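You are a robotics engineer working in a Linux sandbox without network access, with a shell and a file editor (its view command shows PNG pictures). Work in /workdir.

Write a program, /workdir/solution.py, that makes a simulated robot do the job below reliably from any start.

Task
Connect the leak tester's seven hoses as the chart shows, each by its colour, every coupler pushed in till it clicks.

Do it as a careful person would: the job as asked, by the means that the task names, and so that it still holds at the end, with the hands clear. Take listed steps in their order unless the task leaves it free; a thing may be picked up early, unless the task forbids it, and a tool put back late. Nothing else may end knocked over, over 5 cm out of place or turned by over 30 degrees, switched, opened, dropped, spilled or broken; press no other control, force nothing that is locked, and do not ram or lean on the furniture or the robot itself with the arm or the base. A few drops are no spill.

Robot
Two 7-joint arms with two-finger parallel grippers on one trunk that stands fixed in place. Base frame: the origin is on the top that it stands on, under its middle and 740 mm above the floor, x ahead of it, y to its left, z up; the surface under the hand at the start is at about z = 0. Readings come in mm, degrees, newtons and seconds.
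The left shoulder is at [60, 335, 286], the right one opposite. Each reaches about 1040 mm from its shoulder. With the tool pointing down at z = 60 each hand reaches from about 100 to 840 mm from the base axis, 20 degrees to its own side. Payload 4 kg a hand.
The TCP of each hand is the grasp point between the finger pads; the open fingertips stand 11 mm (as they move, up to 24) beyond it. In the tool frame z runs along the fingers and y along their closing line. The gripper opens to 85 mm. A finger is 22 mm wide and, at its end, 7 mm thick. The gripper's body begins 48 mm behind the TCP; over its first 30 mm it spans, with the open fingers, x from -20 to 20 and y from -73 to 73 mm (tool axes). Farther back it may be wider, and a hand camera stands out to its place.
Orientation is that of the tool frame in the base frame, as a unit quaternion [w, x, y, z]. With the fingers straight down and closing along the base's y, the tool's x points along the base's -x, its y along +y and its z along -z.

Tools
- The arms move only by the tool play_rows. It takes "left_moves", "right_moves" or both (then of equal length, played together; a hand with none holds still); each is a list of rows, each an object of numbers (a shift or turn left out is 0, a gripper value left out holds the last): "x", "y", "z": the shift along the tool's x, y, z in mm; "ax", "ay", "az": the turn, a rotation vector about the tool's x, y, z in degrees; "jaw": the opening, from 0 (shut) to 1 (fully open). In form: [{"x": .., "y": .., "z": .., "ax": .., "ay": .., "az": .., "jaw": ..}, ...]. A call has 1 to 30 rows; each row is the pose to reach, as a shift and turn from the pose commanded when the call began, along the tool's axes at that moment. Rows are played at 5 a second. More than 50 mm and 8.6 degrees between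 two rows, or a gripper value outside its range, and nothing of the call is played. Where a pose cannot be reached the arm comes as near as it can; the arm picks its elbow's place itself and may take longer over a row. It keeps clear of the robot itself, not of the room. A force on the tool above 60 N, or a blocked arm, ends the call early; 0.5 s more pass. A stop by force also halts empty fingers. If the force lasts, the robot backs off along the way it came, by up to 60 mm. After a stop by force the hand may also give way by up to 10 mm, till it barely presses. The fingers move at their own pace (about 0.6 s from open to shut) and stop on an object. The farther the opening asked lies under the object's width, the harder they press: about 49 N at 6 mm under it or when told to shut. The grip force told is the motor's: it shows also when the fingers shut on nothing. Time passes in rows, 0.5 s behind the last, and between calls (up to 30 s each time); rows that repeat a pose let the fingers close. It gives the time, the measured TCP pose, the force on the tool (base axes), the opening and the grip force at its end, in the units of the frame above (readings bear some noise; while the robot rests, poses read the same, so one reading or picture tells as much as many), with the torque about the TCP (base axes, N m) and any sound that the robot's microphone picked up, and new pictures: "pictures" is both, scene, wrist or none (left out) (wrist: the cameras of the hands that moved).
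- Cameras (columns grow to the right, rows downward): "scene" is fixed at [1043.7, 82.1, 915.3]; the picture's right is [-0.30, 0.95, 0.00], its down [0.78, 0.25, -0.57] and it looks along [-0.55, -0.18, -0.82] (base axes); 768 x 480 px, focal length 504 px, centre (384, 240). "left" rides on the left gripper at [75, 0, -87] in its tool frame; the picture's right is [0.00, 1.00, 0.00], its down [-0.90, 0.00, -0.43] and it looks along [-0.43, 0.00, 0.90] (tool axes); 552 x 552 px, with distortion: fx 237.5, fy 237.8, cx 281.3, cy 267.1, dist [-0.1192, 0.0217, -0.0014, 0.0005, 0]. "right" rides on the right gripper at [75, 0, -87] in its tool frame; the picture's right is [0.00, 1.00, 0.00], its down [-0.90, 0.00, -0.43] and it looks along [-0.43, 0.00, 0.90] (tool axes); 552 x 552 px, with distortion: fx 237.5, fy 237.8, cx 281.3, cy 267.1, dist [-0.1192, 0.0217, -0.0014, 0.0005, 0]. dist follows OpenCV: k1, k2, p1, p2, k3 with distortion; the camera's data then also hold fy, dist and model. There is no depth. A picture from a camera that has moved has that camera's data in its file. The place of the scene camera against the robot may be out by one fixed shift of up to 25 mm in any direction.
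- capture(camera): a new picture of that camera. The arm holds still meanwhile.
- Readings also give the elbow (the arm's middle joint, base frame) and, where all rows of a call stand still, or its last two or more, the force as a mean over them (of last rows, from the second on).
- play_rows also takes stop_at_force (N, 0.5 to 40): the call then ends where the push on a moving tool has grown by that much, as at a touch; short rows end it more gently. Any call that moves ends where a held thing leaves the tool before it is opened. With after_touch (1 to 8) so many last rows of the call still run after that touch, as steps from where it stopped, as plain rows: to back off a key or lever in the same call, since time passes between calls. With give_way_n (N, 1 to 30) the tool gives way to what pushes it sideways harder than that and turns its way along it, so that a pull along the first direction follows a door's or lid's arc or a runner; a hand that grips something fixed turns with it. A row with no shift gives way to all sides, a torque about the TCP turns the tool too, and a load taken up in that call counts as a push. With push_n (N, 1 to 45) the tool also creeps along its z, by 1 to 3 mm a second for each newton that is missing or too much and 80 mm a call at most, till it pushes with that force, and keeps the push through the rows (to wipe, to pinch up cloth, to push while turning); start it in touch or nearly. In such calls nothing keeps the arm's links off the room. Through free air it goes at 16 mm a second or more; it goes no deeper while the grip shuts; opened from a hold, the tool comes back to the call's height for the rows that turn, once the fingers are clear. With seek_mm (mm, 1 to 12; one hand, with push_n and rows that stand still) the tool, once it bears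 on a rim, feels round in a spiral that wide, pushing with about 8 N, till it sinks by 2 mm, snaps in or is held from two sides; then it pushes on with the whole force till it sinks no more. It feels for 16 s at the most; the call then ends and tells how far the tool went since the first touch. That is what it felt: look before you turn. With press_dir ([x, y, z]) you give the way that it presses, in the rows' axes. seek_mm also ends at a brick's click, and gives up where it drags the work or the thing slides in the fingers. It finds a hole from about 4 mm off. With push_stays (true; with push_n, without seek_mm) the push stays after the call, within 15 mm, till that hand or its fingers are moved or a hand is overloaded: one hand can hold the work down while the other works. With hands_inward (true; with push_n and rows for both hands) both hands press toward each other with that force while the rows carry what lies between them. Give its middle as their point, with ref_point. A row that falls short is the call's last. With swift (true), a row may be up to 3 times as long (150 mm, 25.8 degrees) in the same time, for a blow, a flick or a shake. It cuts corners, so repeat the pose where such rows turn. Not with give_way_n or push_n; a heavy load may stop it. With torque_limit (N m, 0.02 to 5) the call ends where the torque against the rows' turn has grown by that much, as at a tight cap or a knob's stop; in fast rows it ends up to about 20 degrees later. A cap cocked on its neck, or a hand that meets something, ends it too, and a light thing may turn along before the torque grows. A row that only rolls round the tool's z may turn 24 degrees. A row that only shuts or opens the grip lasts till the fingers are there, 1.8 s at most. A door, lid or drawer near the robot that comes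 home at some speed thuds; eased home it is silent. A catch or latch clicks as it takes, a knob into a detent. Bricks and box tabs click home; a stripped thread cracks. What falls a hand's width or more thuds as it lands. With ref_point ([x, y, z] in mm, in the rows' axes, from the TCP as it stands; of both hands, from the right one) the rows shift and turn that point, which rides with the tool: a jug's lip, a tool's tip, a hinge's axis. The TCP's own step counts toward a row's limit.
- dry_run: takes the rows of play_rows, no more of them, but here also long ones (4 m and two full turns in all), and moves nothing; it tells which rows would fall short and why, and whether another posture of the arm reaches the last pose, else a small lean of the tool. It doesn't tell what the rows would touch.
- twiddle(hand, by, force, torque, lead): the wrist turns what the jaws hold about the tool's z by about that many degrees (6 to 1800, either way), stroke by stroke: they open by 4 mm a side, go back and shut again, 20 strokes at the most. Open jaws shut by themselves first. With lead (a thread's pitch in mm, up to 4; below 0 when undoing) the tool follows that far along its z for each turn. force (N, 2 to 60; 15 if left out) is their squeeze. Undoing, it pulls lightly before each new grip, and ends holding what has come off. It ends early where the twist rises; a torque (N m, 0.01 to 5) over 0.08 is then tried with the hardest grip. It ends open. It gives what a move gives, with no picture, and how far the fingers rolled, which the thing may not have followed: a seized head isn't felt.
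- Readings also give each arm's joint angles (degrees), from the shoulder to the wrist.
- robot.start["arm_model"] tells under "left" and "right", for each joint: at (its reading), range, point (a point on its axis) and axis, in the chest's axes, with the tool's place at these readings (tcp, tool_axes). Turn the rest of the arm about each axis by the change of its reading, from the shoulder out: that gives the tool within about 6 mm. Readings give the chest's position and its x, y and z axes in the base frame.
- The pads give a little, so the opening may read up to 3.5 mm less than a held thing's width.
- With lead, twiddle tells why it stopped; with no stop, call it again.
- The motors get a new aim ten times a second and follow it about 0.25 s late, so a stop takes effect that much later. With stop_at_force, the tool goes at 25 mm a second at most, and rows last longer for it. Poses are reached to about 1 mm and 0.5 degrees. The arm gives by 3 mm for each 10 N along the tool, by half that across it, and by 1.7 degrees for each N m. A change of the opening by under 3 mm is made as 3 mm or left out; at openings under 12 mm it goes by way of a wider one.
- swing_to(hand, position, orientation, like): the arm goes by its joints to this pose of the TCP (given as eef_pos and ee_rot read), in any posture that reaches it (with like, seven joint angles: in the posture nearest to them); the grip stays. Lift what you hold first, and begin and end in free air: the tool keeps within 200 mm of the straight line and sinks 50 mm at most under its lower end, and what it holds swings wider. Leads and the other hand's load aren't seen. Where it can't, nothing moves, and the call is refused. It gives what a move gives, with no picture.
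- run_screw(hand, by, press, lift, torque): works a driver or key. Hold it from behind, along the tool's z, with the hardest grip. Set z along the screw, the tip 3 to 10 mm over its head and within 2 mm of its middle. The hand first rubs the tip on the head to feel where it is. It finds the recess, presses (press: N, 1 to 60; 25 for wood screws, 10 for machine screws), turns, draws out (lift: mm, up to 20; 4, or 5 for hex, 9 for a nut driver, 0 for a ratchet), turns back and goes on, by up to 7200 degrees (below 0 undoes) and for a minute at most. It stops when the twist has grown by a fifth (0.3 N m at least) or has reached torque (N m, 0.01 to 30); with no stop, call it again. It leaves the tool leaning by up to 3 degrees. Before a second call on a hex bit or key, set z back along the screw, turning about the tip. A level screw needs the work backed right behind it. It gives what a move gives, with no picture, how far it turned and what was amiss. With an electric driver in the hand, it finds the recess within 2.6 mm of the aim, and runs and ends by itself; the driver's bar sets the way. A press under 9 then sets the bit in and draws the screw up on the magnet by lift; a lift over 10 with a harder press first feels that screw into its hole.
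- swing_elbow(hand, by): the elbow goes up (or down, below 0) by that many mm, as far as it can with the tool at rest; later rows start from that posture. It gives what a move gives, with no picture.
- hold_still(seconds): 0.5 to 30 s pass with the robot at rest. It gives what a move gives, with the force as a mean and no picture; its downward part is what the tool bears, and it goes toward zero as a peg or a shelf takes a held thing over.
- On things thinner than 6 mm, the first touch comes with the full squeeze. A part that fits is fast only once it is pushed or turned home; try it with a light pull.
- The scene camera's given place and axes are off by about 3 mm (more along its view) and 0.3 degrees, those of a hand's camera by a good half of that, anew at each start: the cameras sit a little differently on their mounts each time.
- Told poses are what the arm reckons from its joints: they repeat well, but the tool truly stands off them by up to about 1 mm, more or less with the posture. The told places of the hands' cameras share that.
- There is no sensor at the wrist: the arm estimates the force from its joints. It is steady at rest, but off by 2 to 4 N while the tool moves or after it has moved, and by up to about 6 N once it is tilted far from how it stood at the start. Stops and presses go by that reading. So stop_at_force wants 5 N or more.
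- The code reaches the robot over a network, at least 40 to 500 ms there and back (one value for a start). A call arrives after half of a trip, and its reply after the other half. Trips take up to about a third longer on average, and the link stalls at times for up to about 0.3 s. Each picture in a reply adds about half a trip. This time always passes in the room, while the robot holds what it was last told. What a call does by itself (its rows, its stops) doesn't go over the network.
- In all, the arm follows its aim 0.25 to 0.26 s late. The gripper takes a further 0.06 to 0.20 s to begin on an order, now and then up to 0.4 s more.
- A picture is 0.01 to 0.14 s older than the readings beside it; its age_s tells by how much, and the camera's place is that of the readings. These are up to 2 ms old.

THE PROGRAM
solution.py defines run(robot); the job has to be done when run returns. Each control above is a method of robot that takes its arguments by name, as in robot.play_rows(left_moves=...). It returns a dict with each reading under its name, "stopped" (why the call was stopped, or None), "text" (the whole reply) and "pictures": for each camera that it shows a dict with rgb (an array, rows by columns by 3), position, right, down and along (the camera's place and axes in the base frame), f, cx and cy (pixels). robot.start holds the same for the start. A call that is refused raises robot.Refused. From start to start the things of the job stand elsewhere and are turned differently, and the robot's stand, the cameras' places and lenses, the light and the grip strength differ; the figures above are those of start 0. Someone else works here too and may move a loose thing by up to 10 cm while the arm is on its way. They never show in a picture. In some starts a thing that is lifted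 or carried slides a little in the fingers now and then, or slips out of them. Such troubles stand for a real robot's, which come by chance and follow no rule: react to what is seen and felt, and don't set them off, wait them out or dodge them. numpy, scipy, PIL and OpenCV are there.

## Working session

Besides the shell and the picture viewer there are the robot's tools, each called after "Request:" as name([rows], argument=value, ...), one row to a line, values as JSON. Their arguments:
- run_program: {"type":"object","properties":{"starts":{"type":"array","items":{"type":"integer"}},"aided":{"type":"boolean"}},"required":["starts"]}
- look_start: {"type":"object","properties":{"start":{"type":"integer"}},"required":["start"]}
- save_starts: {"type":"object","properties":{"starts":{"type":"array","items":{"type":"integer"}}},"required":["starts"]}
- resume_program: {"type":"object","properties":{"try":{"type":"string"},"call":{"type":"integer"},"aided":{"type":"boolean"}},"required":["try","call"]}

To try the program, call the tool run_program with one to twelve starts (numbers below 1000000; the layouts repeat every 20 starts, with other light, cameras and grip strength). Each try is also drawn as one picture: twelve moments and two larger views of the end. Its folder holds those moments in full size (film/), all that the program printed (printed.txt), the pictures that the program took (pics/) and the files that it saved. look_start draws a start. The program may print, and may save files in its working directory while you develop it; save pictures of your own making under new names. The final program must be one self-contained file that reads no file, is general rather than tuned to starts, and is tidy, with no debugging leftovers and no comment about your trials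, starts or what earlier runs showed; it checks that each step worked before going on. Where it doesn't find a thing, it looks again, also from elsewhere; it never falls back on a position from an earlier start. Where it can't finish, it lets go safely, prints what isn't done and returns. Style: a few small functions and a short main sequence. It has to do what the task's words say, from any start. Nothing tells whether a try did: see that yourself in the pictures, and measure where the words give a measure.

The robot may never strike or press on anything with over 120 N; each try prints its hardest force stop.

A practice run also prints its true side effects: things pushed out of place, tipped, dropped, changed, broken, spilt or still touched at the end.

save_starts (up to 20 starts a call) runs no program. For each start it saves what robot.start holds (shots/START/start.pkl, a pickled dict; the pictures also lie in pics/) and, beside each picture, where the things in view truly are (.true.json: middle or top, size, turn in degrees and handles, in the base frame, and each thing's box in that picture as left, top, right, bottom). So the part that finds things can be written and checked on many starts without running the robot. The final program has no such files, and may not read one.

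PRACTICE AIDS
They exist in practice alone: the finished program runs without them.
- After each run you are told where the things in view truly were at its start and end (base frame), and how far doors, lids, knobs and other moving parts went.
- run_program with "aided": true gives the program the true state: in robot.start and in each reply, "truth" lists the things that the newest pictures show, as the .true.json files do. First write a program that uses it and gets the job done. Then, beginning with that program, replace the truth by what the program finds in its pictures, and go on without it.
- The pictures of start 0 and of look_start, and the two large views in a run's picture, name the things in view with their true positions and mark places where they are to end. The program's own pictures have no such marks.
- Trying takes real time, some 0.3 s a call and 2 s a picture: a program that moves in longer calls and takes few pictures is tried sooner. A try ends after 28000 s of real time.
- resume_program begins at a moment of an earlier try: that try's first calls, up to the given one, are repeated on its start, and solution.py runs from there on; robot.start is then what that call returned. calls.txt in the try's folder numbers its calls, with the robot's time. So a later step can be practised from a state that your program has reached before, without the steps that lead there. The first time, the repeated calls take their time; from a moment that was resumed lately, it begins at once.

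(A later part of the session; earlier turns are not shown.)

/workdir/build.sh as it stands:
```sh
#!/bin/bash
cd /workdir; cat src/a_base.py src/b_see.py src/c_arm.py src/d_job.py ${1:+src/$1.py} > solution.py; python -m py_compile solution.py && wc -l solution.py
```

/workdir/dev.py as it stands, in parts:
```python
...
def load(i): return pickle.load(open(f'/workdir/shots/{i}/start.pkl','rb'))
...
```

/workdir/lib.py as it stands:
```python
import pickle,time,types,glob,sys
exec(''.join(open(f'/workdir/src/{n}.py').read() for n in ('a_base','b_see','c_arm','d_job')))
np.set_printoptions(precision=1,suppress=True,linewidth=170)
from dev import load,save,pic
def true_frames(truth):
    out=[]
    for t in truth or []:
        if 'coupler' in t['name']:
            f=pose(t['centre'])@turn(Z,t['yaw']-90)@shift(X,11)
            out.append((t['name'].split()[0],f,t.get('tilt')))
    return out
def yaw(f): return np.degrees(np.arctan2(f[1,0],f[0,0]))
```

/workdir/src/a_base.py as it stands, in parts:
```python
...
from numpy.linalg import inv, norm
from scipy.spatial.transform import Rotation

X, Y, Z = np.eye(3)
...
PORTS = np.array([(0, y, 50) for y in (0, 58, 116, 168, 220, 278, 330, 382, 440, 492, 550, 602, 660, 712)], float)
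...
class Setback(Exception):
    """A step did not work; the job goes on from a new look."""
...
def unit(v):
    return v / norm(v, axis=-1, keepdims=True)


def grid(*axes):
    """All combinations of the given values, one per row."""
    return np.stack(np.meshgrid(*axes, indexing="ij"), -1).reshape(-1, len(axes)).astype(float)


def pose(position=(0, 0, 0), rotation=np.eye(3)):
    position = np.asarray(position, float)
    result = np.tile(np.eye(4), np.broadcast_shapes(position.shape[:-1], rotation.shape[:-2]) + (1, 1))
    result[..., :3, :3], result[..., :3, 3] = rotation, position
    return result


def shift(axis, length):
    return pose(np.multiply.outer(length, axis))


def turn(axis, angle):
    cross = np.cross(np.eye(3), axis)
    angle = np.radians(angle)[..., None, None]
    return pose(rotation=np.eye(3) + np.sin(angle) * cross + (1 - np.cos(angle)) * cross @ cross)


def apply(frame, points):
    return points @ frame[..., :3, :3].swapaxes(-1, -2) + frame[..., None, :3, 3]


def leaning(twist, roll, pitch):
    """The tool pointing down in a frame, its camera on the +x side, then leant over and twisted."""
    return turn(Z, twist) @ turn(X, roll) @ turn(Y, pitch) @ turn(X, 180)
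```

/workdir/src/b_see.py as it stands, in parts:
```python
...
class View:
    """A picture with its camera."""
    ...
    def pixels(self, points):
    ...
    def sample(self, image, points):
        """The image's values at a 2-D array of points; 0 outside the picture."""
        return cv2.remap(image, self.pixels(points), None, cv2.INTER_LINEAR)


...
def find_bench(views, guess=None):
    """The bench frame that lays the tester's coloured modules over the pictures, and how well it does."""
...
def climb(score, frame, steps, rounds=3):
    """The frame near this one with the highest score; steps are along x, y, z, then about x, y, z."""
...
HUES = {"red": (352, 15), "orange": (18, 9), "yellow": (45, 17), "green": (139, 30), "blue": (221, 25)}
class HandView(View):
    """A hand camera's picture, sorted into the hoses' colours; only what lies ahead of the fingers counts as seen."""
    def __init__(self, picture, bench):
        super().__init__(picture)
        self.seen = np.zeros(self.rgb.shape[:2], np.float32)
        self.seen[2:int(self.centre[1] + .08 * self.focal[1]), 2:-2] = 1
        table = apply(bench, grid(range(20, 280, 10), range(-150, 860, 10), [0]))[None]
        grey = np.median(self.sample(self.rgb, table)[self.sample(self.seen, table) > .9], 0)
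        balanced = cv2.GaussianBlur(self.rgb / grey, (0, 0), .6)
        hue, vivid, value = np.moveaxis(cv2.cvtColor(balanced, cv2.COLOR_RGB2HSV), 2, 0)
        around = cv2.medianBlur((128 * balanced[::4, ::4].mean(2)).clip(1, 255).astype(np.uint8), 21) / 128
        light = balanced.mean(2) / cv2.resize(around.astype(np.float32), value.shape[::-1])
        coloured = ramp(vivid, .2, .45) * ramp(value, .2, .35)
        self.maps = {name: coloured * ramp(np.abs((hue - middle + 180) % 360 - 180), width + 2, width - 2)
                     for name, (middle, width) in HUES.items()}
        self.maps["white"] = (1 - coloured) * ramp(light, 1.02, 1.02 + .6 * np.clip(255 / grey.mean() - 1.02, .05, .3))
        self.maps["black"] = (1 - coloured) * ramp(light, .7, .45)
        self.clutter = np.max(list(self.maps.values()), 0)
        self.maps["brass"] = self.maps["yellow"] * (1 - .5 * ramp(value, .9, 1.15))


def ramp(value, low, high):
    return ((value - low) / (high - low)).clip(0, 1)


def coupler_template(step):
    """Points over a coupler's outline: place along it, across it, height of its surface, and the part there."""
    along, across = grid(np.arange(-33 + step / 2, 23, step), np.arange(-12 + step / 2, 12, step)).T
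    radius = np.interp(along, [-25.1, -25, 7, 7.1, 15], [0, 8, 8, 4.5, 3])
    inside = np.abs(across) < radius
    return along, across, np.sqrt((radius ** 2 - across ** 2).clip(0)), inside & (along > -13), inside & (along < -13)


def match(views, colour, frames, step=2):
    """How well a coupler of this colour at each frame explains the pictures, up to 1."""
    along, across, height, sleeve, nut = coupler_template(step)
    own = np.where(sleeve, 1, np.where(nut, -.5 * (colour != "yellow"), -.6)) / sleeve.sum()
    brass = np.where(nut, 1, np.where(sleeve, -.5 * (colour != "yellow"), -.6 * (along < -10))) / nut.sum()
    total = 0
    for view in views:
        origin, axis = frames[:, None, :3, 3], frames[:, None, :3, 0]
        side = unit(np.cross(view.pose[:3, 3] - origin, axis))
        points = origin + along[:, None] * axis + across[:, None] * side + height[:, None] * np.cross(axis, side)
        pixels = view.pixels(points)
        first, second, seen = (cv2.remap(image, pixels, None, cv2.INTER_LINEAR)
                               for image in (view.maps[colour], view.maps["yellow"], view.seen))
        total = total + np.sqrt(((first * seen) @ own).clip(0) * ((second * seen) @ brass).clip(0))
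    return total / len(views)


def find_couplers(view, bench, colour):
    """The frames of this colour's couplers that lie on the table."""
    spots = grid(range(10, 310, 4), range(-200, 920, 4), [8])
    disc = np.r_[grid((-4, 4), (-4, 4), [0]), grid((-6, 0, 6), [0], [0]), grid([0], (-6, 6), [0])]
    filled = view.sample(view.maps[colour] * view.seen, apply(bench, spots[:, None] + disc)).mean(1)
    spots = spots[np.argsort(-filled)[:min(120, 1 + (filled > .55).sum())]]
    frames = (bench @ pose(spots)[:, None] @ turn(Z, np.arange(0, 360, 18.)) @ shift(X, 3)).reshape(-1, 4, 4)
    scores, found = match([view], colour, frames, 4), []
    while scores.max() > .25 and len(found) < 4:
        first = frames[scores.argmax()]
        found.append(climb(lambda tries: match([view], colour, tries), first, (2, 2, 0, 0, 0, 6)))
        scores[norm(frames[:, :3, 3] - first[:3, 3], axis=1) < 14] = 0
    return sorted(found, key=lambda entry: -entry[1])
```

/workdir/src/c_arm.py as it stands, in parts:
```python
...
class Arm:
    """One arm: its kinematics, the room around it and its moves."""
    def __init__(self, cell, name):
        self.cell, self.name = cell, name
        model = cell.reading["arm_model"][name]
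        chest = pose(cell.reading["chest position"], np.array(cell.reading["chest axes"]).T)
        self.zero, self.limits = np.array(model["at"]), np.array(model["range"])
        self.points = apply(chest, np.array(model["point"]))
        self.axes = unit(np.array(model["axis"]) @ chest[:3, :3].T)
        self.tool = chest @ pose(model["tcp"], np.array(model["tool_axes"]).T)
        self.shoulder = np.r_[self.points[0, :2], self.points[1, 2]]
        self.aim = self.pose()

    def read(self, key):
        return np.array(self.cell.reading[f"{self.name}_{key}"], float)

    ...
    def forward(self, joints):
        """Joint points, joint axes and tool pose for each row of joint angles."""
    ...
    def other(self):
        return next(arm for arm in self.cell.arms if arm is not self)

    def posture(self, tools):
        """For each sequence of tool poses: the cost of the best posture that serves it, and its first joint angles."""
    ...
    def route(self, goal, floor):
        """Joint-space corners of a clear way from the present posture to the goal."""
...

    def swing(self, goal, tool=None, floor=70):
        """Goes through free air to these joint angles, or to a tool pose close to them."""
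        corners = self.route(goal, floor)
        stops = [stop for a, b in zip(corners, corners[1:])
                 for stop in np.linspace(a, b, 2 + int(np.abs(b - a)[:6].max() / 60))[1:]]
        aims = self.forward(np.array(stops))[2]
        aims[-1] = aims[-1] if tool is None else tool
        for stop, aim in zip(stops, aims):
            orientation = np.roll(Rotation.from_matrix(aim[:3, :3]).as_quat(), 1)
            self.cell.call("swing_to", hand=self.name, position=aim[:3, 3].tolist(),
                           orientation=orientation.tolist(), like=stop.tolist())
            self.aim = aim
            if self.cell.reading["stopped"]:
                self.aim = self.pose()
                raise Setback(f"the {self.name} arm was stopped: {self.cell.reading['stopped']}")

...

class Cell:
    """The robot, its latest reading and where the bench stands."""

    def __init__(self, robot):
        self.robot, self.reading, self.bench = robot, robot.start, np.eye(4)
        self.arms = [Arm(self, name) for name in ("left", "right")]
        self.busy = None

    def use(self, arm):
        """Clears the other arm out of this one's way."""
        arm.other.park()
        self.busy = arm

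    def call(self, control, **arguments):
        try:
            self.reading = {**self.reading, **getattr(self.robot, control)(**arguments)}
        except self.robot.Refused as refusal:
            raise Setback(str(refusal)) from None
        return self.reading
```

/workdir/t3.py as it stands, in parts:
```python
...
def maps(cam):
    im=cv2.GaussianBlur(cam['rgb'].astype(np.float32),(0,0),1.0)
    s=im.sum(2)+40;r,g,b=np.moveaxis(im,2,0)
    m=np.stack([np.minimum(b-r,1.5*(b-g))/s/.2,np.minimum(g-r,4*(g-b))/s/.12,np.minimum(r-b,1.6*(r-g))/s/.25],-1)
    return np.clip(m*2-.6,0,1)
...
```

```bash
cd /workdir && python - <<'EOF'
s=open('src/b_see.py').read()
a=s.index('        around = cv2.medianBlur');b=s.index('def ramp')
s=s[:a]+'''        light = balanced.mean(2)
        around = cv2.resize(percentile_filter(light[2::4, 2::4], 70, 29), light.shape[::-1])
        headroom = (252 / grey.mean() / around - 1).clip(.05, .3)
        coloured = ramp(vivid, .2, .45) * ramp(value, .1, .25)
        self.maps = {name: coloured * ramp(np.abs((hue - middle + 180) % 360 - 180), width + 2, width - 2)
                     for name, (middle, width) in HUES.items()}
        self.maps["white"] = (1 - coloured) * ramp((light / around - 1) / headroom, .15, .6)
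        self.maps["black"] = (1 - coloured) * ramp(light / around, .55, .38)
        self.clutter = np.max(list(self.maps.values()), 0)
        self.light = light


'''+s[b:]
s=s.replace('''    return sorted(found, key=lambda entry: -entry[1])
''','''    return sorted(found, key=lambda entry: -entry[1])


def find_held(view, frame):
    """The frame of the coupler between the fingers, from its brass nut, and how clearly that shows."""
    along, across, height, _, nut = coupler_template(1)
    weights = np.where(nut, 1, -.7 * (along < -13)) / nut.sum()
    points = np.c_[along, across, height]
    return climb(lambda tries: view.sample(view.maps["yellow"], apply(tries, points)) @ weights, frame, (2, 1.5, 0, 0, 0, 0), 5)


def find_port(view, frame):
    """The frame of the port near this one, from its dark hole in a brass ring, and how clearly that shows."""
    radius, angle = grid((1, 2.2, 4.4, 5.8, 6.4), np.radians(range(0, 360, 20))).T
    points = np.c_[0 * angle, radius * np.cos(angle), radius * np.sin(angle)]

    def ring(tries):
        brass, light = (view.sample(image, apply(tries, points)) for image in (view.maps["yellow"], view.light))
        rim, hole = light[:, radius > 4].mean(1), light[:, radius < 3].mean(1)
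        return brass[:, radius > 5].mean(1) - brass[:, radius < 5].mean(1) + (rim - hole) / (rim + hole + .1)

    tries = frame @ pose(grid(range(-10, 11), range(-8, 9), [0]))
    return climb(ring, tries[ring(tries).argmax()], (.5, .5, 0, 0, 0, 0))
''')
s=s.replace("scores[norm(frames[:, :3, 3] - first[:3, 3], axis=1) < 14] = 0","scores[norm(apply(frames, -9 * X[None])[:, 0] - apply(found[-1][0], -9 * X[None]), axis=1) < 15] = 0\n        scores[(frames == first).all((1, 2))] = 0")
open('src/b_see.py','w').write(s)
s=open('src/a_base.py').read()
s=s.replace("from scipy.spatial","from scipy.ndimage import percentile_filter\nfrom scipy.spatial")
open('src/a_base.py','w').write(s)
EOF
cat > p7.py <<'EOF'
from lib import *
for d in ('008_start0','008_start3','008_start11'):
    S=pickle.load(open(f'runs/{d}/survey.pkl','rb'));B=S['bench']
    W=[View(S['start']['pictures'][k]) for k in ('left','right')]
    B2,_=find_bench(W,B);B3,_=find_bench([View(p) for _,p,_ in S['shots'][1::2]],B)
    for b in (B2,B3): print((inv(B)@b@pose(PORTS[0]))[:2,3],(inv(B)@b@pose(PORTS[13]))[:2,3]-(0,712))
    for cam,p,truth in S['shots']:
        v=HandView(p,B);line=[]
        for k,P in enumerate(PORTS):
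            f=B@pose(P);u=v.pixels(f[None,:3,3])[0]
            if abs(u[0]-281)<60:
                g,sc=find_port(v,f);line.append('%d:(%.1f %.1f) %.2f'%(k,*(inv(f)@g)[:2,3],sc))
        print(d,cam,*line)
LOG=pickle.load(open('runs/004_start10/log.pkl','rb'))
B=pose((170.5,-247.6,0))@turn(Z,45.02-90)
for n,rows,k,r in LOG:
    if r.get('pictures') and r['right_opening']<20:
        v=HandView(r['pictures']['right'],B);T=pose(r['right_eef_pos'],Rotation.from_quat(np.roll(r['right_ee_rot'],-1)).as_matrix())
        c=T@inv(leaning(0,0,10)@shift(Z,-18));g,sc=find_held(v,c);f=B@pose(PORTS[6]);h,s2=find_port(v,f)
        print((inv(B)@c)[:3,3],(inv(c)@g)[:2,3].round(2).tolist(),round(sc,2),(inv(f)@h)[:2,3],round(s2,2))
EOF
python p7.py; python p3.py 008_start0 008_start3 008_start11 | sed 's/ ([^)]*)//g'
```

```text
[0. 0.] [-0. -0.]
[4.2 5. ] [1.7 5. ]
008_start0 right 0:(7.1 1.9) 0.75 1:(6.9 0.9) 0.63
008_start0 right 4:(6.0 1.9) 0.40 5:(5.5 0.9) 0.72
008_start0 right 8:(4.5 2.0) 0.55 9:(4.0 1.1) 0.49
008_start0 left 12:(-3.0 5.8) 0.36 13:(-3.2 6.6) 0.27
[-2.2  0. ] [ 0.2 -0. ]
[-6.7  2. ] [0.7 2. ]
008_start3 right 0:(-2.1 -3.5) 0.83 1:(-1.9 -3.6) 0.93
008_start3 right 4:(-1.5 -3.8) 0.46 5:(-1.5 -3.7) 0.88
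008_start3 right 8:(-0.8 -3.6) 0.55 9:(-0.4 -3.7) 0.62
008_start3 right 12:(-0.2 -3.4) 1.00 13:(0.0 -3.4) 0.93
[ 0. -3.] [ 0. -3.]
[8.  2.1] [-2.  2.]
008_start11 right 0:(4.0 -3.2) 0.32 1:(-8.4 -1.3) 0.36
008_start11 right 4:(3.3 -3.2) 0.18 5:(3.0 -3.8) 0.24
008_start11 right 8:(-7.4 -4.7) 0.15 9:(3.0 -3.9) 0.18
008_start11 left 12:(1.9 -1.9) 0.56 13:(1.9 -2.5) 0.52
[ 87.4 349.8   8.3] [-2.5, 1.87] 0.45 [10.8 -9.6] 0.26
[ 85.9 349.6  49. ] [-2.63, 1.87] 0.43 [5.5 1.6] 0.05
[ 46.9 329.9  48.6] [-1.75, 2.06] 0.46 [-2.4 -0.1] 1.17
[ 43.  329.9  48.4] [-2.5, 1.97] 0.46 [-1.9 -0.1] 1.21
[ 38.4 329.6  48.4] [-2.75, 1.97] 0.45 [-3.7 -0.8] 1.04
[ 36.3 329.5  49.1] [-2.25, 2.25] 0.44 [-3.9 -0.9] 0.87
[ 35.  328.2  49.4] [-3.38, 1.87] 0.45 [-4.9 -1. ] 0.4
[ 33.7 328.2  49.6] [-3.0, 1.97] 0.45 [-4.6 -0.8] 0.18
[ 31.7 328.2  49.8] [-5.38, 2.06] 0.47 [11.5  0.2] 0.43
[ 31.6 328.   49.9] [-5.25, 1.97] 0.47 [10.8  0.9] 0.4
008_start0 | right | 0.5 | yel 0.53 | yel 0.45 | yel 0.31 | yel 0.31 | gre 0.82 | gre 0.82 | bla 0.71 | bla 0.61 | whi 0.80 | whi 0.72 | blu 0.88 | blu 0.88
008_start0 | right | 0.5 | yel 0.88 | yel 0.87 | yel 0.64 | yel 0.49 | ora 0.92 | ora 0.88 | gre 0.64 | gre 0.63 | bla 0.40 | whi 0.82 | whi 0.80 | blu 0.89 | blu 0.89
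008_start0 | right | 0.5 | red 0.82 | red 0.80 | yel 0.89 | yel 0.87 | yel 0.63 | yel 0.50 | ora 0.87 | ora 0.77 | gre 0.58 | gre 0.47 | bla 0.54 | bla 0.52
008_start0 | left | 0.4 | red 0.76 | red 0.75 | yel 0.77 | yel 0.77 | yel 0.56 | yel 0.52 | ora 0.77 | ora 0.28
008_start3 | right | 0.4 | yel 0.42 | yel 0.38 | yel 0.38 | yel 0.36 | bla 0.74 | bla 0.73 | whi 0.78 | blu 0.89 | blu 0.89
008_start3 | right | 0.5 | red 0.30 | yel 0.95 | yel 0.94 | yel 0.52 | yel 0.49 | ora 0.91 | ora 0.88 | gre 0.83 | gre 0.83 | bla 0.81 | bla 0.76 | whi 0.77 | whi 0.66 | blu 0.92 | blu 0.92
008_start3 | right | 0.4 | red 0.73 | yel 0.95 | yel 0.94 | yel 0.53 | yel 0.47 | ora 0.91 | ora 0.91 | gre 0.80 | gre 0.78 | bla 0.80 | bla 0.80 | whi 0.64 | whi 0.54
008_start3 | right | 0.4 | red 0.79 | red 0.41 | yel 0.94 | yel 0.94 | yel 0.45 | yel 0.41 | ora 0.71 | gre 0.83 | gre 0.82 | gre 0.33
008_start11 | right | 0.4 | yel 0.45 | yel 0.40 | yel 0.37 | yel 0.34 | gre 0.72 | gre 0.69 | bla 0.74 | bla 0.72 | whi 0.62 | whi 0.28 | blu 0.85 | blu 0.74
008_start11 | right | 0.5 | yel 0.86 | yel 0.85 | yel 0.63 | yel 0.46 | ora 0.89 | ora 0.88 | gre 0.73 | gre 0.73 | bla 0.71 | bla 0.65 | whi 0.82 | whi 0.54 | blu 0.89 | blu 0.87
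008_start11 | right | 0.5 | red 0.84 | red 0.75 | yel 0.82 | yel 0.71 | yel 0.64 | yel 0.47 | ora 0.86 | ora 0.84 | gre 0.84 | gre 0.82 | bla 0.77 | bla 0.75 | whi 0.47
008_start11 | left | 0.4 | red 0.84 | red 0.84 | yel 0.88 | yel 0.87 | yel 0.62 | yel 0.47 | ora 0.90 | ora 0.89 | gre 0.73 | gre 0.56
```

```bash
cd /workdir && python - <<'EOF'
s=open('src/b_see.py').read()
s=s.replace('''    weights = np.where(nut, 1, -.7 * (along < -13)) / nut.sum()
''','''    weights = np.where(nut, 1, -.8) * (along < -19) / (nut & (along < -19)).sum()
''')
s=s.replace('''    return total / len(views)
''','''    return (total / len(views)) ** (2 if colour == "yellow" else 1)
''')
s=s.replace("while scores.max() > .25 and len(found) < 4:","for _ in range(4):\n        if scores.max() < .15:\n            break")
open('src/b_see.py','w').write(s)

s=open('src/c_arm.py').read()
a=s.index('    def swing(self, goal');b=s.index('class Cell')
s=s[:a]+'''    def swing(self, tool, like=None):
        """One swing to a tool pose, in the posture nearest to these joint angles or to the present ones."""
        orientation = np.roll(Rotation.from_matrix(tool[:3, :3]).as_quat(), 1)
        like = self.read("joint angles") if like is None else like
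        stopped = self.cell.call("swing_to", hand=self.name, position=tool[:3, 3].tolist(),
                                 orientation=orientation.tolist(), like=like.tolist())["stopped"]
        self.aim = self.pose() if stopped else tool
        if stopped:
            raise Setback(f"the {self.name} arm was stopped: {stopped}")

    def travel(self, goal, floor=70, tool=None):
        """Goes by a clear way to these joint angles, or to a tool pose close to them."""
        corners = self.route(goal, floor)
        stops = np.array([stop for a, b in zip(corners, corners[1:])
                          for stop in np.linspace(a, b, 2 + int(np.abs(b - a)[:6].max() / 60))[1:]])
        tools = self.forward(stops)[2]
        tools[-1] = tools[-1] if tool is None else tool
        for aim, stop in zip(tools, stops):
            self.swing(aim, stop)

    def go(self, *tools):
        """Goes to the first tool pose, in a posture that also serves the others."""
        cost, joints = self.posture(np.array([tools]))
        if np.isinf(cost[0]):
            raise Setback(f"out of the {self.name} arm's reach")
        self.other.park()
        self.parked = False
        self.travel(joints[0], tool=tools[0])

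    def park(self):
        """Folds the arm up over its own shoulder."""
        if not self.parked:
            self.travel(np.array([-20, -5, 0, 72, 0, 100, self.read("joint angles")[6]]))
            self.parked = True

    def play(self, rows, **options):
        stopped = self.cell.call("play_rows", **{f"{self.name}_moves": rows}, **options)["stopped"]
        if stopped or "push_n" in options:
            self.aim = self.pose()
        return not stopped

    def slide(self, tool, step=25, **options):
        """Moves in a straight line; tells whether it got there without a stop."""
        change, self.aim = inv(self.aim) @ tool, tool
        change = np.r_[change[:3, 3], Rotation.from_matrix(change[:3, :3]).as_rotvec(degrees=True)]
        count = min(30, 1 + int(max(norm(change[:3]) / step, norm(change[3:]) / 6)))
        rows = np.linspace(0, change, count + 1)[1:].tolist()
        return self.play([dict(zip(("x", "y", "z", "ax", "ay", "az"), row)) for row in rows], **options)

    def jaws(self, opening):
        self.play([{"jaw": opening / 85}])

    def look(self):
        return HandView(self.cell.call("capture", camera=self.name)["pictures"][self.name], self.cell.bench)


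'''+'''class Cell:
    """The robot, its latest reading and where the bench stands."""

    def __init__(self, robot):
        self.robot, self.reading, self.bench, self.clicks = robot, robot.start, np.eye(4), 0
        self.arms = [Arm(self, name) for name in ("left", "right")]

    def call(self, control, **arguments):
        try:
            reply = getattr(self.robot, control)(**arguments)
        except self.robot.Refused as refusal:
            raise Setback(str(refusal)) from None
        self.reading = {**self.reading, **reply}
        self.clicks += any(line.startswith("heard") and "snap" in line for line in reply["text"].splitlines())
        return self.reading
'''
s=s.replace("        self.aim = self.pose()\n\n    def read","        self.aim, self.parked = self.pose(), False\n\n    def read")
open('src/c_arm.py','w').write(s)
EOF
grep -h "heard" -r runs/00[457]*/printed.txt | head -3
cat > src/d_job.py <<'EOF'

# ---------------------------------------------------------------- choosing

CHART = {"blue": (0, 2), "white": (1, 3), "black": (4, 5), "green": (6, 8), "orange": (7, 10), "yellow": (9, 12),
         "red": (11, 13)}
AXIS_HEIGHT, NOSE, NIPPLE = 8, 37, 12     # of a coupler: axis over the table, tip ahead of the grip, travel till home
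FINGERTIP, OPENING, HOVER, STANDOFF = 23.5, 30, 80, 22


def grips(twists, rolls, pitches):
    """Tool poses in a lying coupler's frame, the fingertips just over the table; also their openings and costs."""
    twist, roll, pitch = grid(twists, rolls, pitches).T
    lean, askew = leaning(twist, roll, pitch), np.abs(np.sin(np.radians(twist)))
    opening = OPENING + 28 * askew
    lowest = FINGERTIP * lean[:, 2, 2] - 11 * np.abs(lean[:, 2, 0]) - (opening / 2 + 7) * np.abs(lean[:, 2, 1])
    cost = 4 * askew ** 2 + (np.abs(twist) > 90) + (roll / 5) ** 2 + np.abs(pitch - 10) / 12
    return lean @ shift(Z, (1.2 - AXIS_HEIGHT - lowest) / lean[:, 2, 2]), opening, cost


def with_hover(tools):
    return np.stack([tools @ shift(Z, -HOVER), tools], -3)


def crowding(view, tools, opening):
    """How much lies where the fingers would come down and shut."""
    x, side, part = grid(range(-12, 13, 3), (-1, 1), np.linspace(0, 1, 6)).T
    y = side * (11.5 + part * (np.reshape(opening, (-1, 1)) / 2 - 3))
    points = apply(tools, np.stack(np.broadcast_arrays(x, y, FINGERTIP - 3), -1))
    return view.sample(view.clutter * view.seen, points).mean(1)


def plan_plug(arm, port, holds):
    """For each way of holding: the cost of plugging into the port, and the best roll about the port's axis."""
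    rolls = np.arange(-40, 41, 10.)
    ends = arm.cell.bench @ pose(PORTS[port] + [(NOSE + STANDOFF, 0, 35), (NOSE - NIPPLE, 0, 0)])
    tools = ends @ (turn(X, rolls)[:, None] @ holds[:, None, None])
    cost = arm.posture(tools.reshape(-1, 2, 4, 4))[0].reshape(len(holds), -1) + (rolls / 20) ** 2
    return cost.min(1), rolls[cost.argmin(1)]


def plan_grip(cell, view, frame, port):
    """The arm, grip and opening to take a coupler with, and whether it can go from that grip into its port."""
    for direct, (holds, openings, costs) in ((True, grips([0], (-4, 0, 4), (0, 5, 10, 15))),
                                             (False, grips((-40, -20, 0, 20, 40, 140, 160, 180, 200, 220), (-6, 0, 6), range(-50, 51, 10)))):
        costs = costs + 10 * crowding(view, frame @ holds, openings)
        costs = np.array([costs + arm.posture(with_hover(frame @ holds))[0] + 2 * arm.parked
                          + (plan_plug(arm, port, holds)[0] if direct else 0) for arm in cell.arms])
        arm, grip = np.unravel_index(costs.argmin(), costs.shape)
        note("plan", direct, cell.arms[arm].name, costs.min(1), tool_angles(holds[grip]))
        if np.isfinite(costs.min()):
            return cell.arms[arm], holds[grip], openings[grip], direct
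    raise Setback("a coupler lies out of reach")


def survey(cell, x, y):
    """A picture of the table round this spot, by the arm that gets there most easily."""
    twist, roll, pitch = grid((-30, 0, 30), range(-45, 46, 15), (-30, -15, 0, 15)).T
    tools = cell.bench @ pose((x, y, 0)) @ leaning(twist, roll, pitch) @ shift(Z, -180)
    costs = np.array([arm.posture(tools[:, None])[0] + (twist / 30) ** 2 + (roll / 20) ** 2 + (pitch / 20) ** 2
                      + 4 * arm.parked for arm in cell.arms])
    arm, tool = np.unravel_index(costs.argmin(), costs.shape)
    cell.arms[arm].go(tools[tool])
    return cell.arms[arm].look()


def choose(cell, vacant, setbacks):
    """The loose coupler to take next: its colour, frame and port, and the picture that shows it."""
    first = min(vacant, key=lambda colour: 2 * setbacks[colour] - PORTS[vacant[colour][-1], 1] / 100)
    middle = PORTS[list(CHART[first]), 1].mean()
    for x, y in ((95, middle - 20), (170, middle - 20), (95, middle - 200), (95, middle + 160)):
        view = survey(cell, x, np.clip(y, -20, 740))
        loose = [(colour, frame, apply(inv(cell.bench), frame[None, :3, 3])[0]) for colour, ports in vacant.items()
                 for frame, score in find_couplers(view, cell.bench, colour)[:len(ports)] if score > .45]
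        options = []
        for colour, frame, place in loose:
            pair = [other[1] for name, _, other in loose if name == colour]
            port = vacant[colour][-1 if place[1] > np.mean(pair if len(pair) > 1 else PORTS[vacant[colour], 1]) else 0]
            covered = sum(np.exp(-((other[1] - PORTS[port, 1]) / 28) ** 2) for _, _, other in loose if other is not place)
            crowded = crowding(view, frame @ grips([0], [0], [10])[0], OPENING)[0]
            options.append((2 * setbacks[colour] - place[1] / 100 + 2 * covered + 12 * crowded, colour, frame, port))
            note("  loose", colour, place, round(yaw_of(inv(cell.bench) @ frame)), port, np.array([covered, crowded, options[-1][0]]).round(2).tolist())
        if options:
            return *min(options, key=lambda option: option[0])[1:], view
    setbacks[first] += 1
    raise Setback(f"no loose {first} coupler in sight")


# ---------------------------------------------------------------- handling

def holding(arm):
    return arm.read("finger_force") > 15 and arm.read("opening") > 4


def take(arm, colour, frame, grip, opening):
    """Grips the coupler; gives its frame as the shut fingers have set it."""
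    arm.go(*with_hover(frame @ grip))
    arm.jaws(opening)
    view = arm.look()
    near = [found for found, score in find_couplers(view, arm.cell.bench, colour)
            if score > .45 and norm((found - frame)[:3, 3]) < 20 and found[:3, 0] @ frame[:3, 0] > .9]
    note("hover", [((inv(frame) @ f)[:2, 3], round(yaw_of(inv(frame) @ f)), round(s, 2)) for f, s in find_couplers(view, arm.cell.bench, colour)])
    if not near:
        raise Setback(f"the {colour} coupler is no longer where it was")
    along, across, narrower = grid((-5, -2, 0, 2, 5), (-2, 0, 2), (0, 4, 8)).T
    tools = near[0] @ shift(X, along) @ shift(Y, across) @ grip
    cost = 20 * crowding(view, tools, opening - narrower) + (along / 5) ** 2 + (np.abs(across) + narrower / 2) ** 2 / 16
    best = cost.argmin()
    note("grip", along[best], across[best], narrower[best], cost.min().round(2))
    note_truth(arm, colour, near[0])
    if narrower[best]:
        arm.jaws(opening - narrower[best])
    arm.swing(tools[best] @ shift(Z, -55))
    arm.slide(tools[best], 5, stop_at_force=12)
    if (arm.pose() - tools[best])[2, 3] > 2.5:
        raise Setback(f"something is in the way beside the {colour} coupler")
    arm.jaws(0)
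    if not 13.5 < arm.read("opening") < 17.5:
        raise Setback(f"the fingers did not shut on the {colour} coupler alone")
    x, y, _ = arm.pose()[:3, :3].T
    axis = unit(np.cross(y, Z))
    axis *= np.sign(axis @ frame[:3, 0])
    origin = near[0][:3, 3] - ((near[0] - arm.pose())[:3, 3] @ y) * y
    return pose(origin, np.c_[axis, np.cross(Z, axis), Z])


def seen_hold(arm, hold):
    """A picture, and where it shows the held coupler along and across the place that it should have."""
    view, frame = arm.look(), arm.pose() @ inv(hold)
    found, score = find_held(view, frame)
    note("held", (inv(frame) @ found)[:2, 3], round(score, 2), arm.read("opening"))
    if score < .3 or not holding(arm):
        raise Setback("the coupler does not show between the fingers")
    return view, (inv(frame) @ found)[:2, 3]


def line_up(arm, port, hold, roll, offset):
    """Brings the held coupler in front of its port; gives the port's frame as seen past the coupler."""
    cell, ahead = arm.cell, shift(X, NOSE + STANDOFF) @ turn(X, roll) @ hold
    frame = cell.bench @ pose(PORTS[port])
    arm.go(shift(Z, 35) @ frame @ ahead, frame @ shift(X, -STANDOFF - NIPPLE) @ ahead)
    for _ in range(3):
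        arm.swing(frame @ ahead)
        view, now = seen_hold(arm, hold)
        if abs(now - offset)[0] > 1.5:
            raise Setback("the coupler has slid in the fingers")
        view.pose = arm.pose() @ inv(hold) @ pose((*-now, 0)) @ hold @ inv(arm.pose()) @ view.pose
        found, score = find_port(view, frame)
        note("port", (inv(frame) @ found)[:2, 3], round(score, 2))
        moved = abs((inv(frame) @ found)[1, 3])
        if score > .35:
            frame, cell.bench = found, found @ pose(-PORTS[port])
        if score > .35 and moved < 3:
            break
    return frame


def plug(arm, frame, hold):
    """Feels for the hole, then pushes the coupler in till it clicks."""
    clicks, inward = arm.cell.clicks, -hold[0, :3]

    def depth():
        return NOSE - (inv(frame) @ arm.pose() @ inv(hold))[0, 3]

    for y, z in ((0, 0), (0, 3), (0, -3), (2.5, 0), (-2.5, 0)):
        before = frame @ pose((NOSE + 5, y, z)) @ hold
        arm.swing(before)
        arm.slide(frame @ pose((NOSE - NIPPLE - 2, y, z)) @ hold, 3, stop_at_force=12)
        note("probe", y, z, round(depth(), 1), (inv(frame) @ arm.pose() @ inv(hold))[1:3, 3], force_in(arm))
        if depth() > 2.5:
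            for force in (25, 45):
                if arm.cell.clicks == clicks:
                    arm.play([{}] * 3, push_n=force, press_dir=inward.tolist())
                    note("push", force, round(depth(), 1), (inv(frame) @ arm.pose() @ inv(hold))[1:3, 3], force_in(arm))
        if arm.cell.clicks > clicks:
            return
        arm.slide(before, 5)
    raise Setback("the coupler did not click in")


def let_go(arm):
    """Opens the fingers and draws the hand back."""
    arm.jaws(OPENING)
    arm.slide(arm.pose() @ shift(Z, -HOVER))


def lay_down(arm, view, hold, port):
    """Lays the held coupler on a free spot near its port, from which it can be taken and plugged in."""
    cell = arm.cell
    x, y, yaw = grid(range(70, 150, 20), PORTS[port, 1] + np.arange(-140, 141, 20), (-30, 0, 30)).T
    frames = cell.bench @ pose(np.c_[x, y, 0 * x + AXIS_HEIGHT]) @ turn(Z, yaw)
    around = apply(frames, grid(range(-36, 30, 6), range(-24, 25, 6), [-5]))
    cost = 20 * view.sample(view.clutter * view.seen, around).mean(1) + 2 * view.sample(1 - view.seen, around).mean(1)
    cost += np.abs(y - PORTS[port, 1]) / 100 + np.abs(yaw) / 60 + np.abs(x - 90) / 60
    cost += arm.posture(with_hover(frames @ hold))[0]
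    cost += np.min([each.posture(with_hover(frames @ grip))[0] for each in cell.arms for grip in grips([0], [0], (0, 10))[0]], 0)
    tool = frames[cost.argmin()] @ hold
    note("lay down", x[cost.argmin()], y[cost.argmin()], yaw[cost.argmin()], cost.min().round(1))
    arm.slide(shift(Z, max(0, 85 - (arm.pose() @ inv(hold))[2, 3])) @ arm.pose())
    arm.go(shift(Z, HOVER) @ tool, tool)
    arm.slide(shift(Z, 25) @ tool)
    arm.slide(shift(Z, 1) @ tool, 5, stop_at_force=10)


def connect_next(cell, vacant, setbacks):
    """Takes one loose coupler and plugs it in, or lays it where it can be taken better."""
    colour, frame, port, view = choose(cell, vacant, setbacks)
    note("== chosen", colour, port, cell.reading["time"])
    setbacks[colour] += 1
    arm, grip, opening, direct = plan_grip(cell, view, frame, port)
    try:
        frame = take(arm, colour, frame, grip, opening)
        hold = inv(frame) @ arm.pose()
        try:
            if direct:
                offset = seen_hold(arm, hold)[1]
                arm.slide(shift(Z, HOVER) @ arm.aim)
                roll = plan_plug(arm, port, hold[None])[1][0]
                plug(arm, line_up(arm, port, hold, roll, offset), turn(X, roll) @ hold)
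                vacant[colour].remove(port)
                setbacks[colour] = 0
                if not vacant[colour]:
                    del vacant[colour]
                return
            setbacks[colour] -= 1
        except Setback as setback:
            print(setback)
        if holding(arm):
            lay_down(arm, view, hold, port)
    finally:
        let_go(arm)


def run(robot):
    cell = Cell(robot)
    views = {name: View(picture) for name, picture in robot.start["pictures"].items()}
    cell.bench = find_bench(views.values())[0]
    cell.bench = find_bench([views["left"], views["right"]], cell.bench)[0]
    vacant, setbacks = {colour: list(ports) for colour, ports in CHART.items()}, dict.fromkeys(CHART, 0)
    for _ in range(30):
        if not vacant:
            break
        try:
            connect_next(cell, vacant, setbacks)
        except Setback as setback:
            print(setback)
    for arm in cell.arms:
        arm.park()
    print("not connected:", vacant)
EOF
cat > src/x_log.py <<'EOF'

import pickle,time,os
np.set_printoptions(precision=1,suppress=True,linewidth=200)
def note(*a): print(*a)
def yaw_of(f): return np.degrees(np.arctan2(f[1,0],f[0,0]))
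def tool_angles(h): return Rotation.from_matrix((h@turn(X,180))[:3,:3]).as_euler('ZXY',degrees=True).round()
def force_in(arm): return arm.read('contact_force')@arm.cell.bench[:3,:3]
def note_truth(arm,colour,f):
    T=[t for t in arm.cell.reading.get('truth') or [] if t['name']==colour+' coupler']
    if T:
        t=min(T,key=lambda t:norm(t['centre']-f[:3,3]));g=pose(t['centre'])@turn(Z,t['yaw']-90)@shift(X,11);e=inv(g)@f
        print('  truth err',e[:3,3],round(yaw_of(e)),'tilt',t.get('tilt'),'z',t['centre'][2])
_call=Cell.call
LOG=[];CALLS=open('log.txt','w') if __name__!='solution' or 1 else None
def _logged(self,c,**k):
    try: r=_call(self,c,**k)
    except Setback as e:
        print(len(LOG),'REFUSED',c,e,file=CALLS,flush=True);raise
    LOG.append((c,k,{a:b for a,b in r.items() if a not in('pictures','arm_model')},self.bench))
    n=k.get('hand') or k.get('camera') or [a for a in k if a.endswith('moves')][0][:-6]
    if n=='scene': return r
    extra=[l for l in r['text'].split('\n') if not l.startswith(('left_','right_','time','chest','right j','left j'))]
    print(len(LOG),c[:5],n[0],r['time'],apply(inv(self.bench),np.array([r[n+'_eef_pos']]))[0],np.round(r[n+'_joint angles']).astype(int),np.array(r[n+'_contact_force'])@self.bench[:3,:3],r[n+'_opening'],r['stopped'] or '',extra if c!='capture' else '',file=CALLS,flush=True)
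    if c=='capture':
        pickle.dump(dict(pic=r['pictures'][n],bench=self.bench,truth=r.get('truth'),tool=[a for a in self.arms if a.name==n][0].pose()),open('cap%03d.pkl'%len(LOG),'wb'))
        print('[%d]'%len(LOG),end=' ')
    return r
Cell.call=_logged
EOF
./build.sh x_log; python - <<'EOF'
import pickle
L=pickle.load(open('/workdir/runs/005_start10/log.pkl','rb'))
print([r['text'][-200:] for _,_,_,r in L if 'snap' in r['text']])
EOF
```

```text
right 4.3 t 73.4 [422.2 -35.5  68.2] [47.1, 40.3, 20.5, 100.1, -29.0, 47.4, -55.6] [19.4, -24.8, 2.3] [-0.46, -0.05, 0.26] 15.7 54.8 None ['heard: snap']
697 solution.py
[": [250.9, -134.1, 605.0]\nright joints allow a turn about the tool's z of: [140.0, -310.0]\nchest position: [0.2, -0.1, 285.9]\nchest axes: [[1.0, 0.0, 0.0], [0.0, 1.0, 0.0], [0.0, 0.0, 1.0]]\nheard: snap"]
```

Request:
run_program(starts=[1], aided=true)

```text
start 1: the program ran to its end; ended at 754 s after 477 calls; force stops 0; side effects: none; picture: runs/009_start1/film.png
truly, at the start (base frame, mm): blue hose middle [377.0, -346.0, 3.0]; blue coupler middle [273.0, -340.0, 8.0], turned 72.0 degrees; blue coupler middle [292.0, -291.0, 8.0], turned 72.0 degrees; white hose middle [471.0, -326.0, 5.0]; white coupler middle [387.0, -271.0, 8.0], turned 43.0 degrees; white coupler middle [416.0, -239.0, 9.0], turned 46.0 degrees; black hose middle [434.0, -235.0, 4.0]; black coupler middle [343.0, -188.0, 8.0], turned 47.0 degrees; black coupler middle [378.0, -149.0, 8.0], turned 48.0 degrees; green hose middle [488.0, -141.0, 4.0]; green coupler middle [432.0, -55.0, 8.0], turned 19.0 degrees; green coupler middle [481.0, -39.0, 8.0], turned 19.0 degrees; orange hose middle [659.0, -59.0, 3.0]; orange coupler middle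 [578.0, 4.0, 8.0], turned 38.0 degrees; orange coupler middle [619.0, 35.0, 8.0], turned 38.0 degrees; yellow hose middle [746.0, 14.0, 4.0]
truly, at the end (base frame, mm): blue hose middle [365.0, -291.0, 3.0]; blue coupler middle [285.0, -235.0, 8.0], turned 46.0 degrees; blue coupler middle [294.0, -220.0, 8.0], turned 57.0 degrees; white hose middle [405.0, -238.0, 7.0]; white coupler middle [288.0, -266.0, 9.0], turned 92.0 degrees; white coupler middle [347.0, -141.0, 9.0], turned 52.0 degrees; black hose middle [468.0, -166.0, 3.0]; black coupler middle [341.0, -193.0, 8.0], turned 94.0 degrees; black coupler middle [445.0, -46.0, 9.0], turned 30.0 degrees; green hose middle [613.0, -23.0, 21.0]; green coupler middle [545.0, 51.0, 8.0], turned 39.0 degrees; green coupler middle [525.0, -66.0, 11.0], turned 126.0 degrees; orange hose middle [603.0, -102.0, 3.0]; orange coupler middle [524.0, -29.0, 8.0], turned 32.0 degrees; orange coupler middle [611.0, 8.0, 8.0], turned 11.0 degrees; yellow hose middle [708.0, 71.0, 4.0]
-172, np.float64(0.95)), (array([ 11.2, -11.3]), -152, np.float64(0.9)), (array([ 15.9, -15.8]), 3, np.float64(0.19))]
the orange coupler is no longer where it was
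[431]   loose blue [ 82.3 110.4   8. ] 15 2 [0.72, 0.46, 7.92]
  loose blue [87. 92.  8.] 0 0 [0.0, 0.62, 8.51]
  loose white [107.2  80.1   8. ] 51 1 [0.26, 0.38, 10.29]
  loose white [ 88.9 263.1   8. ] -23 3 [1.0, 0.07, 6.26]
  loose black [ 94.5 165.    8. ] 40 4 [0.09, 0.0, 6.57]
  loose black [ 69.7 314.    8. ] -12 5 [0.75, 0.07, 7.22]
== chosen white 3 678.2
plan True left [2.6 4.6] [ 0. -0. 10.]
[434] hover [(array([ 0.5, -1. ]), 0, np.float64(0.68)), (array([  87.8, -162.2]), 71, np.float64(0.64)), (array([  17. , -114.6]), -164, np.float64(0.33)), (array([  19.2, -138.2]), 122, np.float64(0.31))]
grip 0.0 0.0 0.0 0.0
  truth err [0.3 1.5 0. ] 1 tilt 90 z 8.0
[438] held [5.6 0.9] 0.14 15.2
the coupler does not show between the fingers
lay down 90.0 208.0 30.0 2.4
[446]   loose blue [ 82.8 110.5   8. ] 13 2 [0.71, 0.47, 7.94]
  loose blue [87.5 92.   8. ] 0 0 [0.0, 0.65, 8.82]
  loose white [107.6  79.7   8. ] 48 1 [0.26, 0.37, 12.21]
  loose white [ 73.  202.5   8. ] 7 3 [1.0, 0.06, 8.67]
  loose black [ 94.1 164.7   8. ] 40 4 [0.68, 0.0, 7.74]
  loose black [ 69.7 314.    8. ] -12 5 [0.0, 0.08, 5.8]
== chosen black 5 703.6
plan True left [2.  4.6] [ 0. -0. 10.]
[449] hover [(array([-0.3,  1.9]), 0, np.float64(0.7)), (array([  54.3, -137.7]), 56, np.float64(0.66))]
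grip 0.0 0.0 0.0 0.0
  truth err [ 2.9  0.5 -1. ] -1 tilt 91 z 9.0
[453] held [5.6 0.9] 0.12 15.6
the coupler does not show between the fingers
lay down 70.0 278.0 0.0 1.0
[461]   loose blue [ 82.3 110.4   8. ] 13 2 [0.71, 0.47, 8.0]
  loose blue [87.5 92.   8. ] 0 0 [0.0, 0.63, 8.68]
  loose white [107.2  80.    8. ] 48 1 [0.26, 0.37, 12.17]
  loose white [ 72.5 202.4   8. ] 6 3 [1.01, 0.05, 8.65]
  loose black [ 94.6 165.7   8. ] 40 4 [0.69, 0.0, 9.74]
  loose black [ 69. 277.   8.] -2 5 [0.0, 0.06, 7.99]
== chosen black 5 726.9
plan True left [1.8 4.3] [ 0. -0. 10.]
[464] hover [(array([-0.1,  2. ]), 2, np.float64(0.68)), (array([  28. , -108.4]), 44, np.float64(0.65)), (array([-10.7, 245.9]), -136, np.float64(0.29))]
grip 0.0 0.0 0.0 0.0
  truth err [ 2.   0.5 -1. ] 0 tilt 91 z 9.0
[468] held [7.2 1.6] 0.14 15.6
the coupler does not show between the fingers
lay down 70.0 338.0 0.0 1.4
not connected: {'blue': [0, 2], 'white': [1, 3], 'black': [4, 5], 'green': [6, 8], 'orange': [7, 10], 'yellow': [9, 12], 'red': [11, 13]}
```

```bash
cd /workdir && grep -v loose runs/009_start1/printed.txt | cut -c1-200 | head -50; head -32 runs/009_start1/log.txt | cut -c1-200
cat > caps.py <<'EOF'
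# usage: caps.py run cols scale crop|- idx...
import sys,pickle,cv2,numpy as np
run,cols,scale,crop=sys.argv[1],int(sys.argv[2]),float(sys.argv[3]),sys.argv[4]
ims=[]
for k in sys.argv[5:]:
    r=run
    if ':' in k: r,k=k.split(':')
    im=pickle.load(open('/workdir/runs/%s/cap%03d.pkl'%(r,int(k)),'rb'))['pic']['rgb'][...,::-1]
    if crop=='h': im=im[270:430,236:326]
    elif crop!='-': a=list(map(int,crop.split(',')));im=im[a[1]:a[3],a[0]:a[2]]
    im=cv2.resize(im,None,fx=scale,fy=scale,interpolation=cv2.INTER_AREA if scale<1 else cv2.INTER_CUBIC)
    cv2.putText(im,k,(3,14),0,.5,(255,0,255),1);ims.append(im)
while len(ims)%cols: ims.append(ims[0]*0)
cv2.imwrite('/workdir/v/a.png',np.vstack([np.hstack(ims[i:i+cols]) for i in range(0,len(ims),cols)]))
EOF
python caps.py 009_start1 8 2 h $(grep -o '^\[[0-9]*\] held' runs/009_start1/printed.txt | tr -dc '0-9\n' | head -16)
```

```text
== chosen red 13 11.3
plan True left [5.6 inf] [-0.  4.  0.]
[6] hover [(array([0., 0.]), 0, np.float64(0.78)), (array([  3.6, -49.5]), -2, np.float64(0.77))]
grip 0.0 0.0 0.0 0.0
[10] held [0.1 1. ] -0.03 15.2
the coupler does not show between the fingers
lay down 90.0 592.0 0.0 2.7
== chosen red 13 34.1
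plan True left [5.6 7.9] [-0.  4.  0.]
[21] hover [(array([ 24.6, -45.5]), 51, np.float64(0.82)), (array([-0.8, -0. ]), 0, np.float64(0.77)), (array([ 27.2, -39.3]), -100, np.float64(0.42)), (array([67.4,  0.9]), 3, np.float64(0.39))]
grip 0.0 0.0 0.0 0.0
[25] held [-0.4  1. ] -0.06 15.6
the coupler does not show between the fingers
lay down 70.0 632.0 30.0 2.9
== chosen yellow 12 60.4
plan True left [7.5 inf] [-0. -4.  0.]
[36] hover [(array([ 0.7, -1.4]), 0, np.float64(0.57)), (array([ -6.9, -71.6]), 6, np.float64(0.43)), (array([-15.1, -74.2]), -159, np.float64(0.38)), (array([-4.2, -1.6]), -176, np.float64(0.29))]
grip 0.0 2.0 0.0 1.58
[40] held [-1.5 -1.8] 0.03 15.6
the coupler does not show between the fingers
lay down 70.0 580.0 0.0 2.8
== chosen orange 7 87.9
plan True left [3.8 3.8] [0. 4. 5.]
[51] hover [(array([ 0.5, -0.4]), 0, np.float64(0.8)), (array([-1., 51.]), 2, np.float64(0.67)), (array([-6.7, 55.2]), -72, np.float64(0.29))]
grip 0.0 0.0 0.0 0.12
  truth err [ 0.6  0.7 -1. ] -2 tilt 91 z 9.0
[55] held [0.9 1.6] -0.11 15.6
the coupler does not show between the fingers
lay down 90.0 402.0 0.0 0.4
== chosen green 8 109.5
plan True left [2.  4.6] [ 0. -0. 10.]
[66] hover [(array([ 0.5, -0.3]), -2, np.float64(0.76)), (array([ -0.2, -52.4]), 0, np.float64(0.76))]
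grip 0.0 0.0 0.0 0.0
  truth err [-0.3  1.4  0. ] -1 tilt 91 z 8.0
[70] held [7.  0.5] 0.04 15.6
the coupler does not show between the fingers
lay down 70.0 440.0 0.0 1.1
== chosen green 8 131.4
plan True left [1.2 3.8] [ 0. -0. 10.]
[81] hover [(array([0.5, 0. ]), -2, np.float64(0.74)), (array([  4.2, -99.2]), 22, np.float64(0.69))]
grip 2.0 0.0 0.0 0.38
  truth err [0.4 1.7 0. ] -1 tilt 91 z 8.0
[85] held [6.2 2. ] 0.16 15.2
the coupler does not show between the fingers
lay down 70.0 480.0 0.0 2.4
== chosen green 8 151.7
plan True left [1.4 3.8] [ 0. -0. 10.]
[96] hover [(array([  22.5, -112.6]), 35, np.float64(0.68)), (array([ 0.6, -0. ]), 0, np.float64(0.67))]
grip 0.0 0.0 0.0 0.0
  truth err [ 0.1  1.2 -1. ] 0 tilt 88 z 9.0
1 swing r 4.7 [271.7  -3.9 526.3] [-17  -5   3  72   0 100 150] [4.7 1.1 0. ] 85.2  []
2 swing l 11.3 [ 95.  637.1 179.5] [17 56  0 41  0 84 28] [-0.2 -1.1 -1.3] 85.2  []
3 captu l 11.3 [ 95.  637.1 179.5] [17 56  0 41  0 84 28] [-0.2 -1.1 -1.3] 85.2  
4 swing l 14.3 [ 75.4 683.7 105.5] [13 57 -1 52  3 68 47] [-0.9 -0.4 -0.9] 85.2  []
5 play_ l 15.8 [ 75.  684.1 105.5] [13 57 -1 52  3 68 47] [-0.9 -0.4 -0.7] 30.0  []
6 captu l 15.8 [ 75.  684.1 105.5] [13 57 -1 52  3 68 47] [-0.9 -0.4 -0.7] 30.0  
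7 swing l 17.5 [ 75.3 686.5  81.5] [12 59 -2 53  5 66 46] [-0.8 -0.5 -0.5] 30.0  []
8 play_ l 20.7 [ 76.4 690.   25.8] [12 63 -2 54  5 60 46] [-1.6  1.8  0. ] 30.0  []
9 play_ l 21.8 [ 76.6 690.2  26.2] [12 63 -2 54  5 60 46] [-1.3  1.7  0.3] 15.2  []
10 captu l 21.8 [ 76.6 690.2  26.2] [12 63 -2 54  5 60 46] [-1.3  1.7  0.3] 15.2  
11 play_ l 24.1 [ 76.1 689.7 103.6] [12 58 -3 50  5 69 46] [-1.1 -0.6 -1.2] 15.2  []
12 swing l 26.3 [ 90.5 590.5 106.7] [22 53  0 60  4 65 21] [-1.1  0.6 -1.3] 15.2  []
13 play_ l 27.6 [ 89.5 590.5  51.4] [22 57  0 63  5 59 21] [-0.6  0.1 -2. ] 15.2  []
14 play_ l 29.3 [ 90.1 590.6  29.4] [22 58  0 64  5 56 21] [-1.6 -0.4  3.3] 15.2  []
15 play_ l 30.9 [ 90.6 590.5  29. ] [22 59  0 64  5 56 20] [-2.4  0.  -1.2] 30.0  []
16 play_ l 32.6 [ 90.4 584.5 108.8] [22 53 -1 61  5 65 21] [-1.3  0.4 -0.8] 30.0  []
17 swing l 34.1 [ 95.1 555.8 180. ] [23 49  0 54  0 77 22] [-1.3  1.1 -0.8] 30.0  []
18 captu l 34.1 [ 95.1 555.8 180. ] [23 49  0 54  0 77 22] [-1.3  1.1 -0.8] 30.0  
19 swing l 38.3 [100.  638.1 105.7] [ 12  57 -13  54  13  67  64] [-1.8 -0.6 -1.2] 30.0  []
20 play_ l 39.2 [100.2 638.  106.2] [ 12  57 -13  54  13  67  64] [-1.7 -0.7 -1.1] 30.0  []
21 captu l 39.2 [100.2 638.  106.2] [ 12  57 -13  54  13  67  64] [-1.7 -0.7 -1.1] 30.0  
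22 swing l 40.9 [100.3 640.   81.6] [ 12  58 -13  55  14  64  64] [-0.8  0.3 -1.1] 30.0  []
23 play_ l 44.0 [103.6 641.8  26.3] [ 12  63 -12  56  14  59  64] [-0.5  0.2 -1.6] 30.0  []
24 play_ l 45.3 [103.4 642.   26.4] [ 12  63 -12  56  14  59  64] [-0.4  0.  -1.6] 15.6  []
25 captu l 45.3 [103.4 642.   26.4] [ 12  63 -12  56  14  59  64] [-0.4  0.  -1.6] 15.6  
26 play_ l 47.8 [103.  641.8 103.4] [ 12  58 -13  52  13  68  64] [-0.9 -0.4 -1.8] 15.6  []
27 swing l 52.2 [ 71.  630.8 106.1] [18 55  0 56  4 70 -4] [-1.2 -0.8 -1. ] 15.2  []
28 play_ l 53.5 [ 71.2 631.3  52.2] [18 58  0 59  4 62 -5] [-0.9 -0.1 -0.8] 15.2  []
29 play_ l 55.4 [ 73.4 629.9  39.8] [18 59  0 60  4 60 -5] [-1.6 -1.9 -0.3] 15.2 stopped in row 5 (left hand): the force on the tool changed by as much as was asked; the commanded pose now lies on the
30 play_ l 56.6 [ 73.6 629.6  40.8] [18 59  0 60  4 60 -5] [ 0.1 -0.4 -0.3] 30.0  []
31 play_ l 58.1 [ 75.6 625.  120.4] [19 54  0 56  4 70 -5] [-0.4  1.  -1.7] 30.0  []
32 swing l 60.4 [ 94.7 555.8 180.1] [23 49 -2 54  2 77 21] [-1.3  0.1 -2.1] 30.0  []
```

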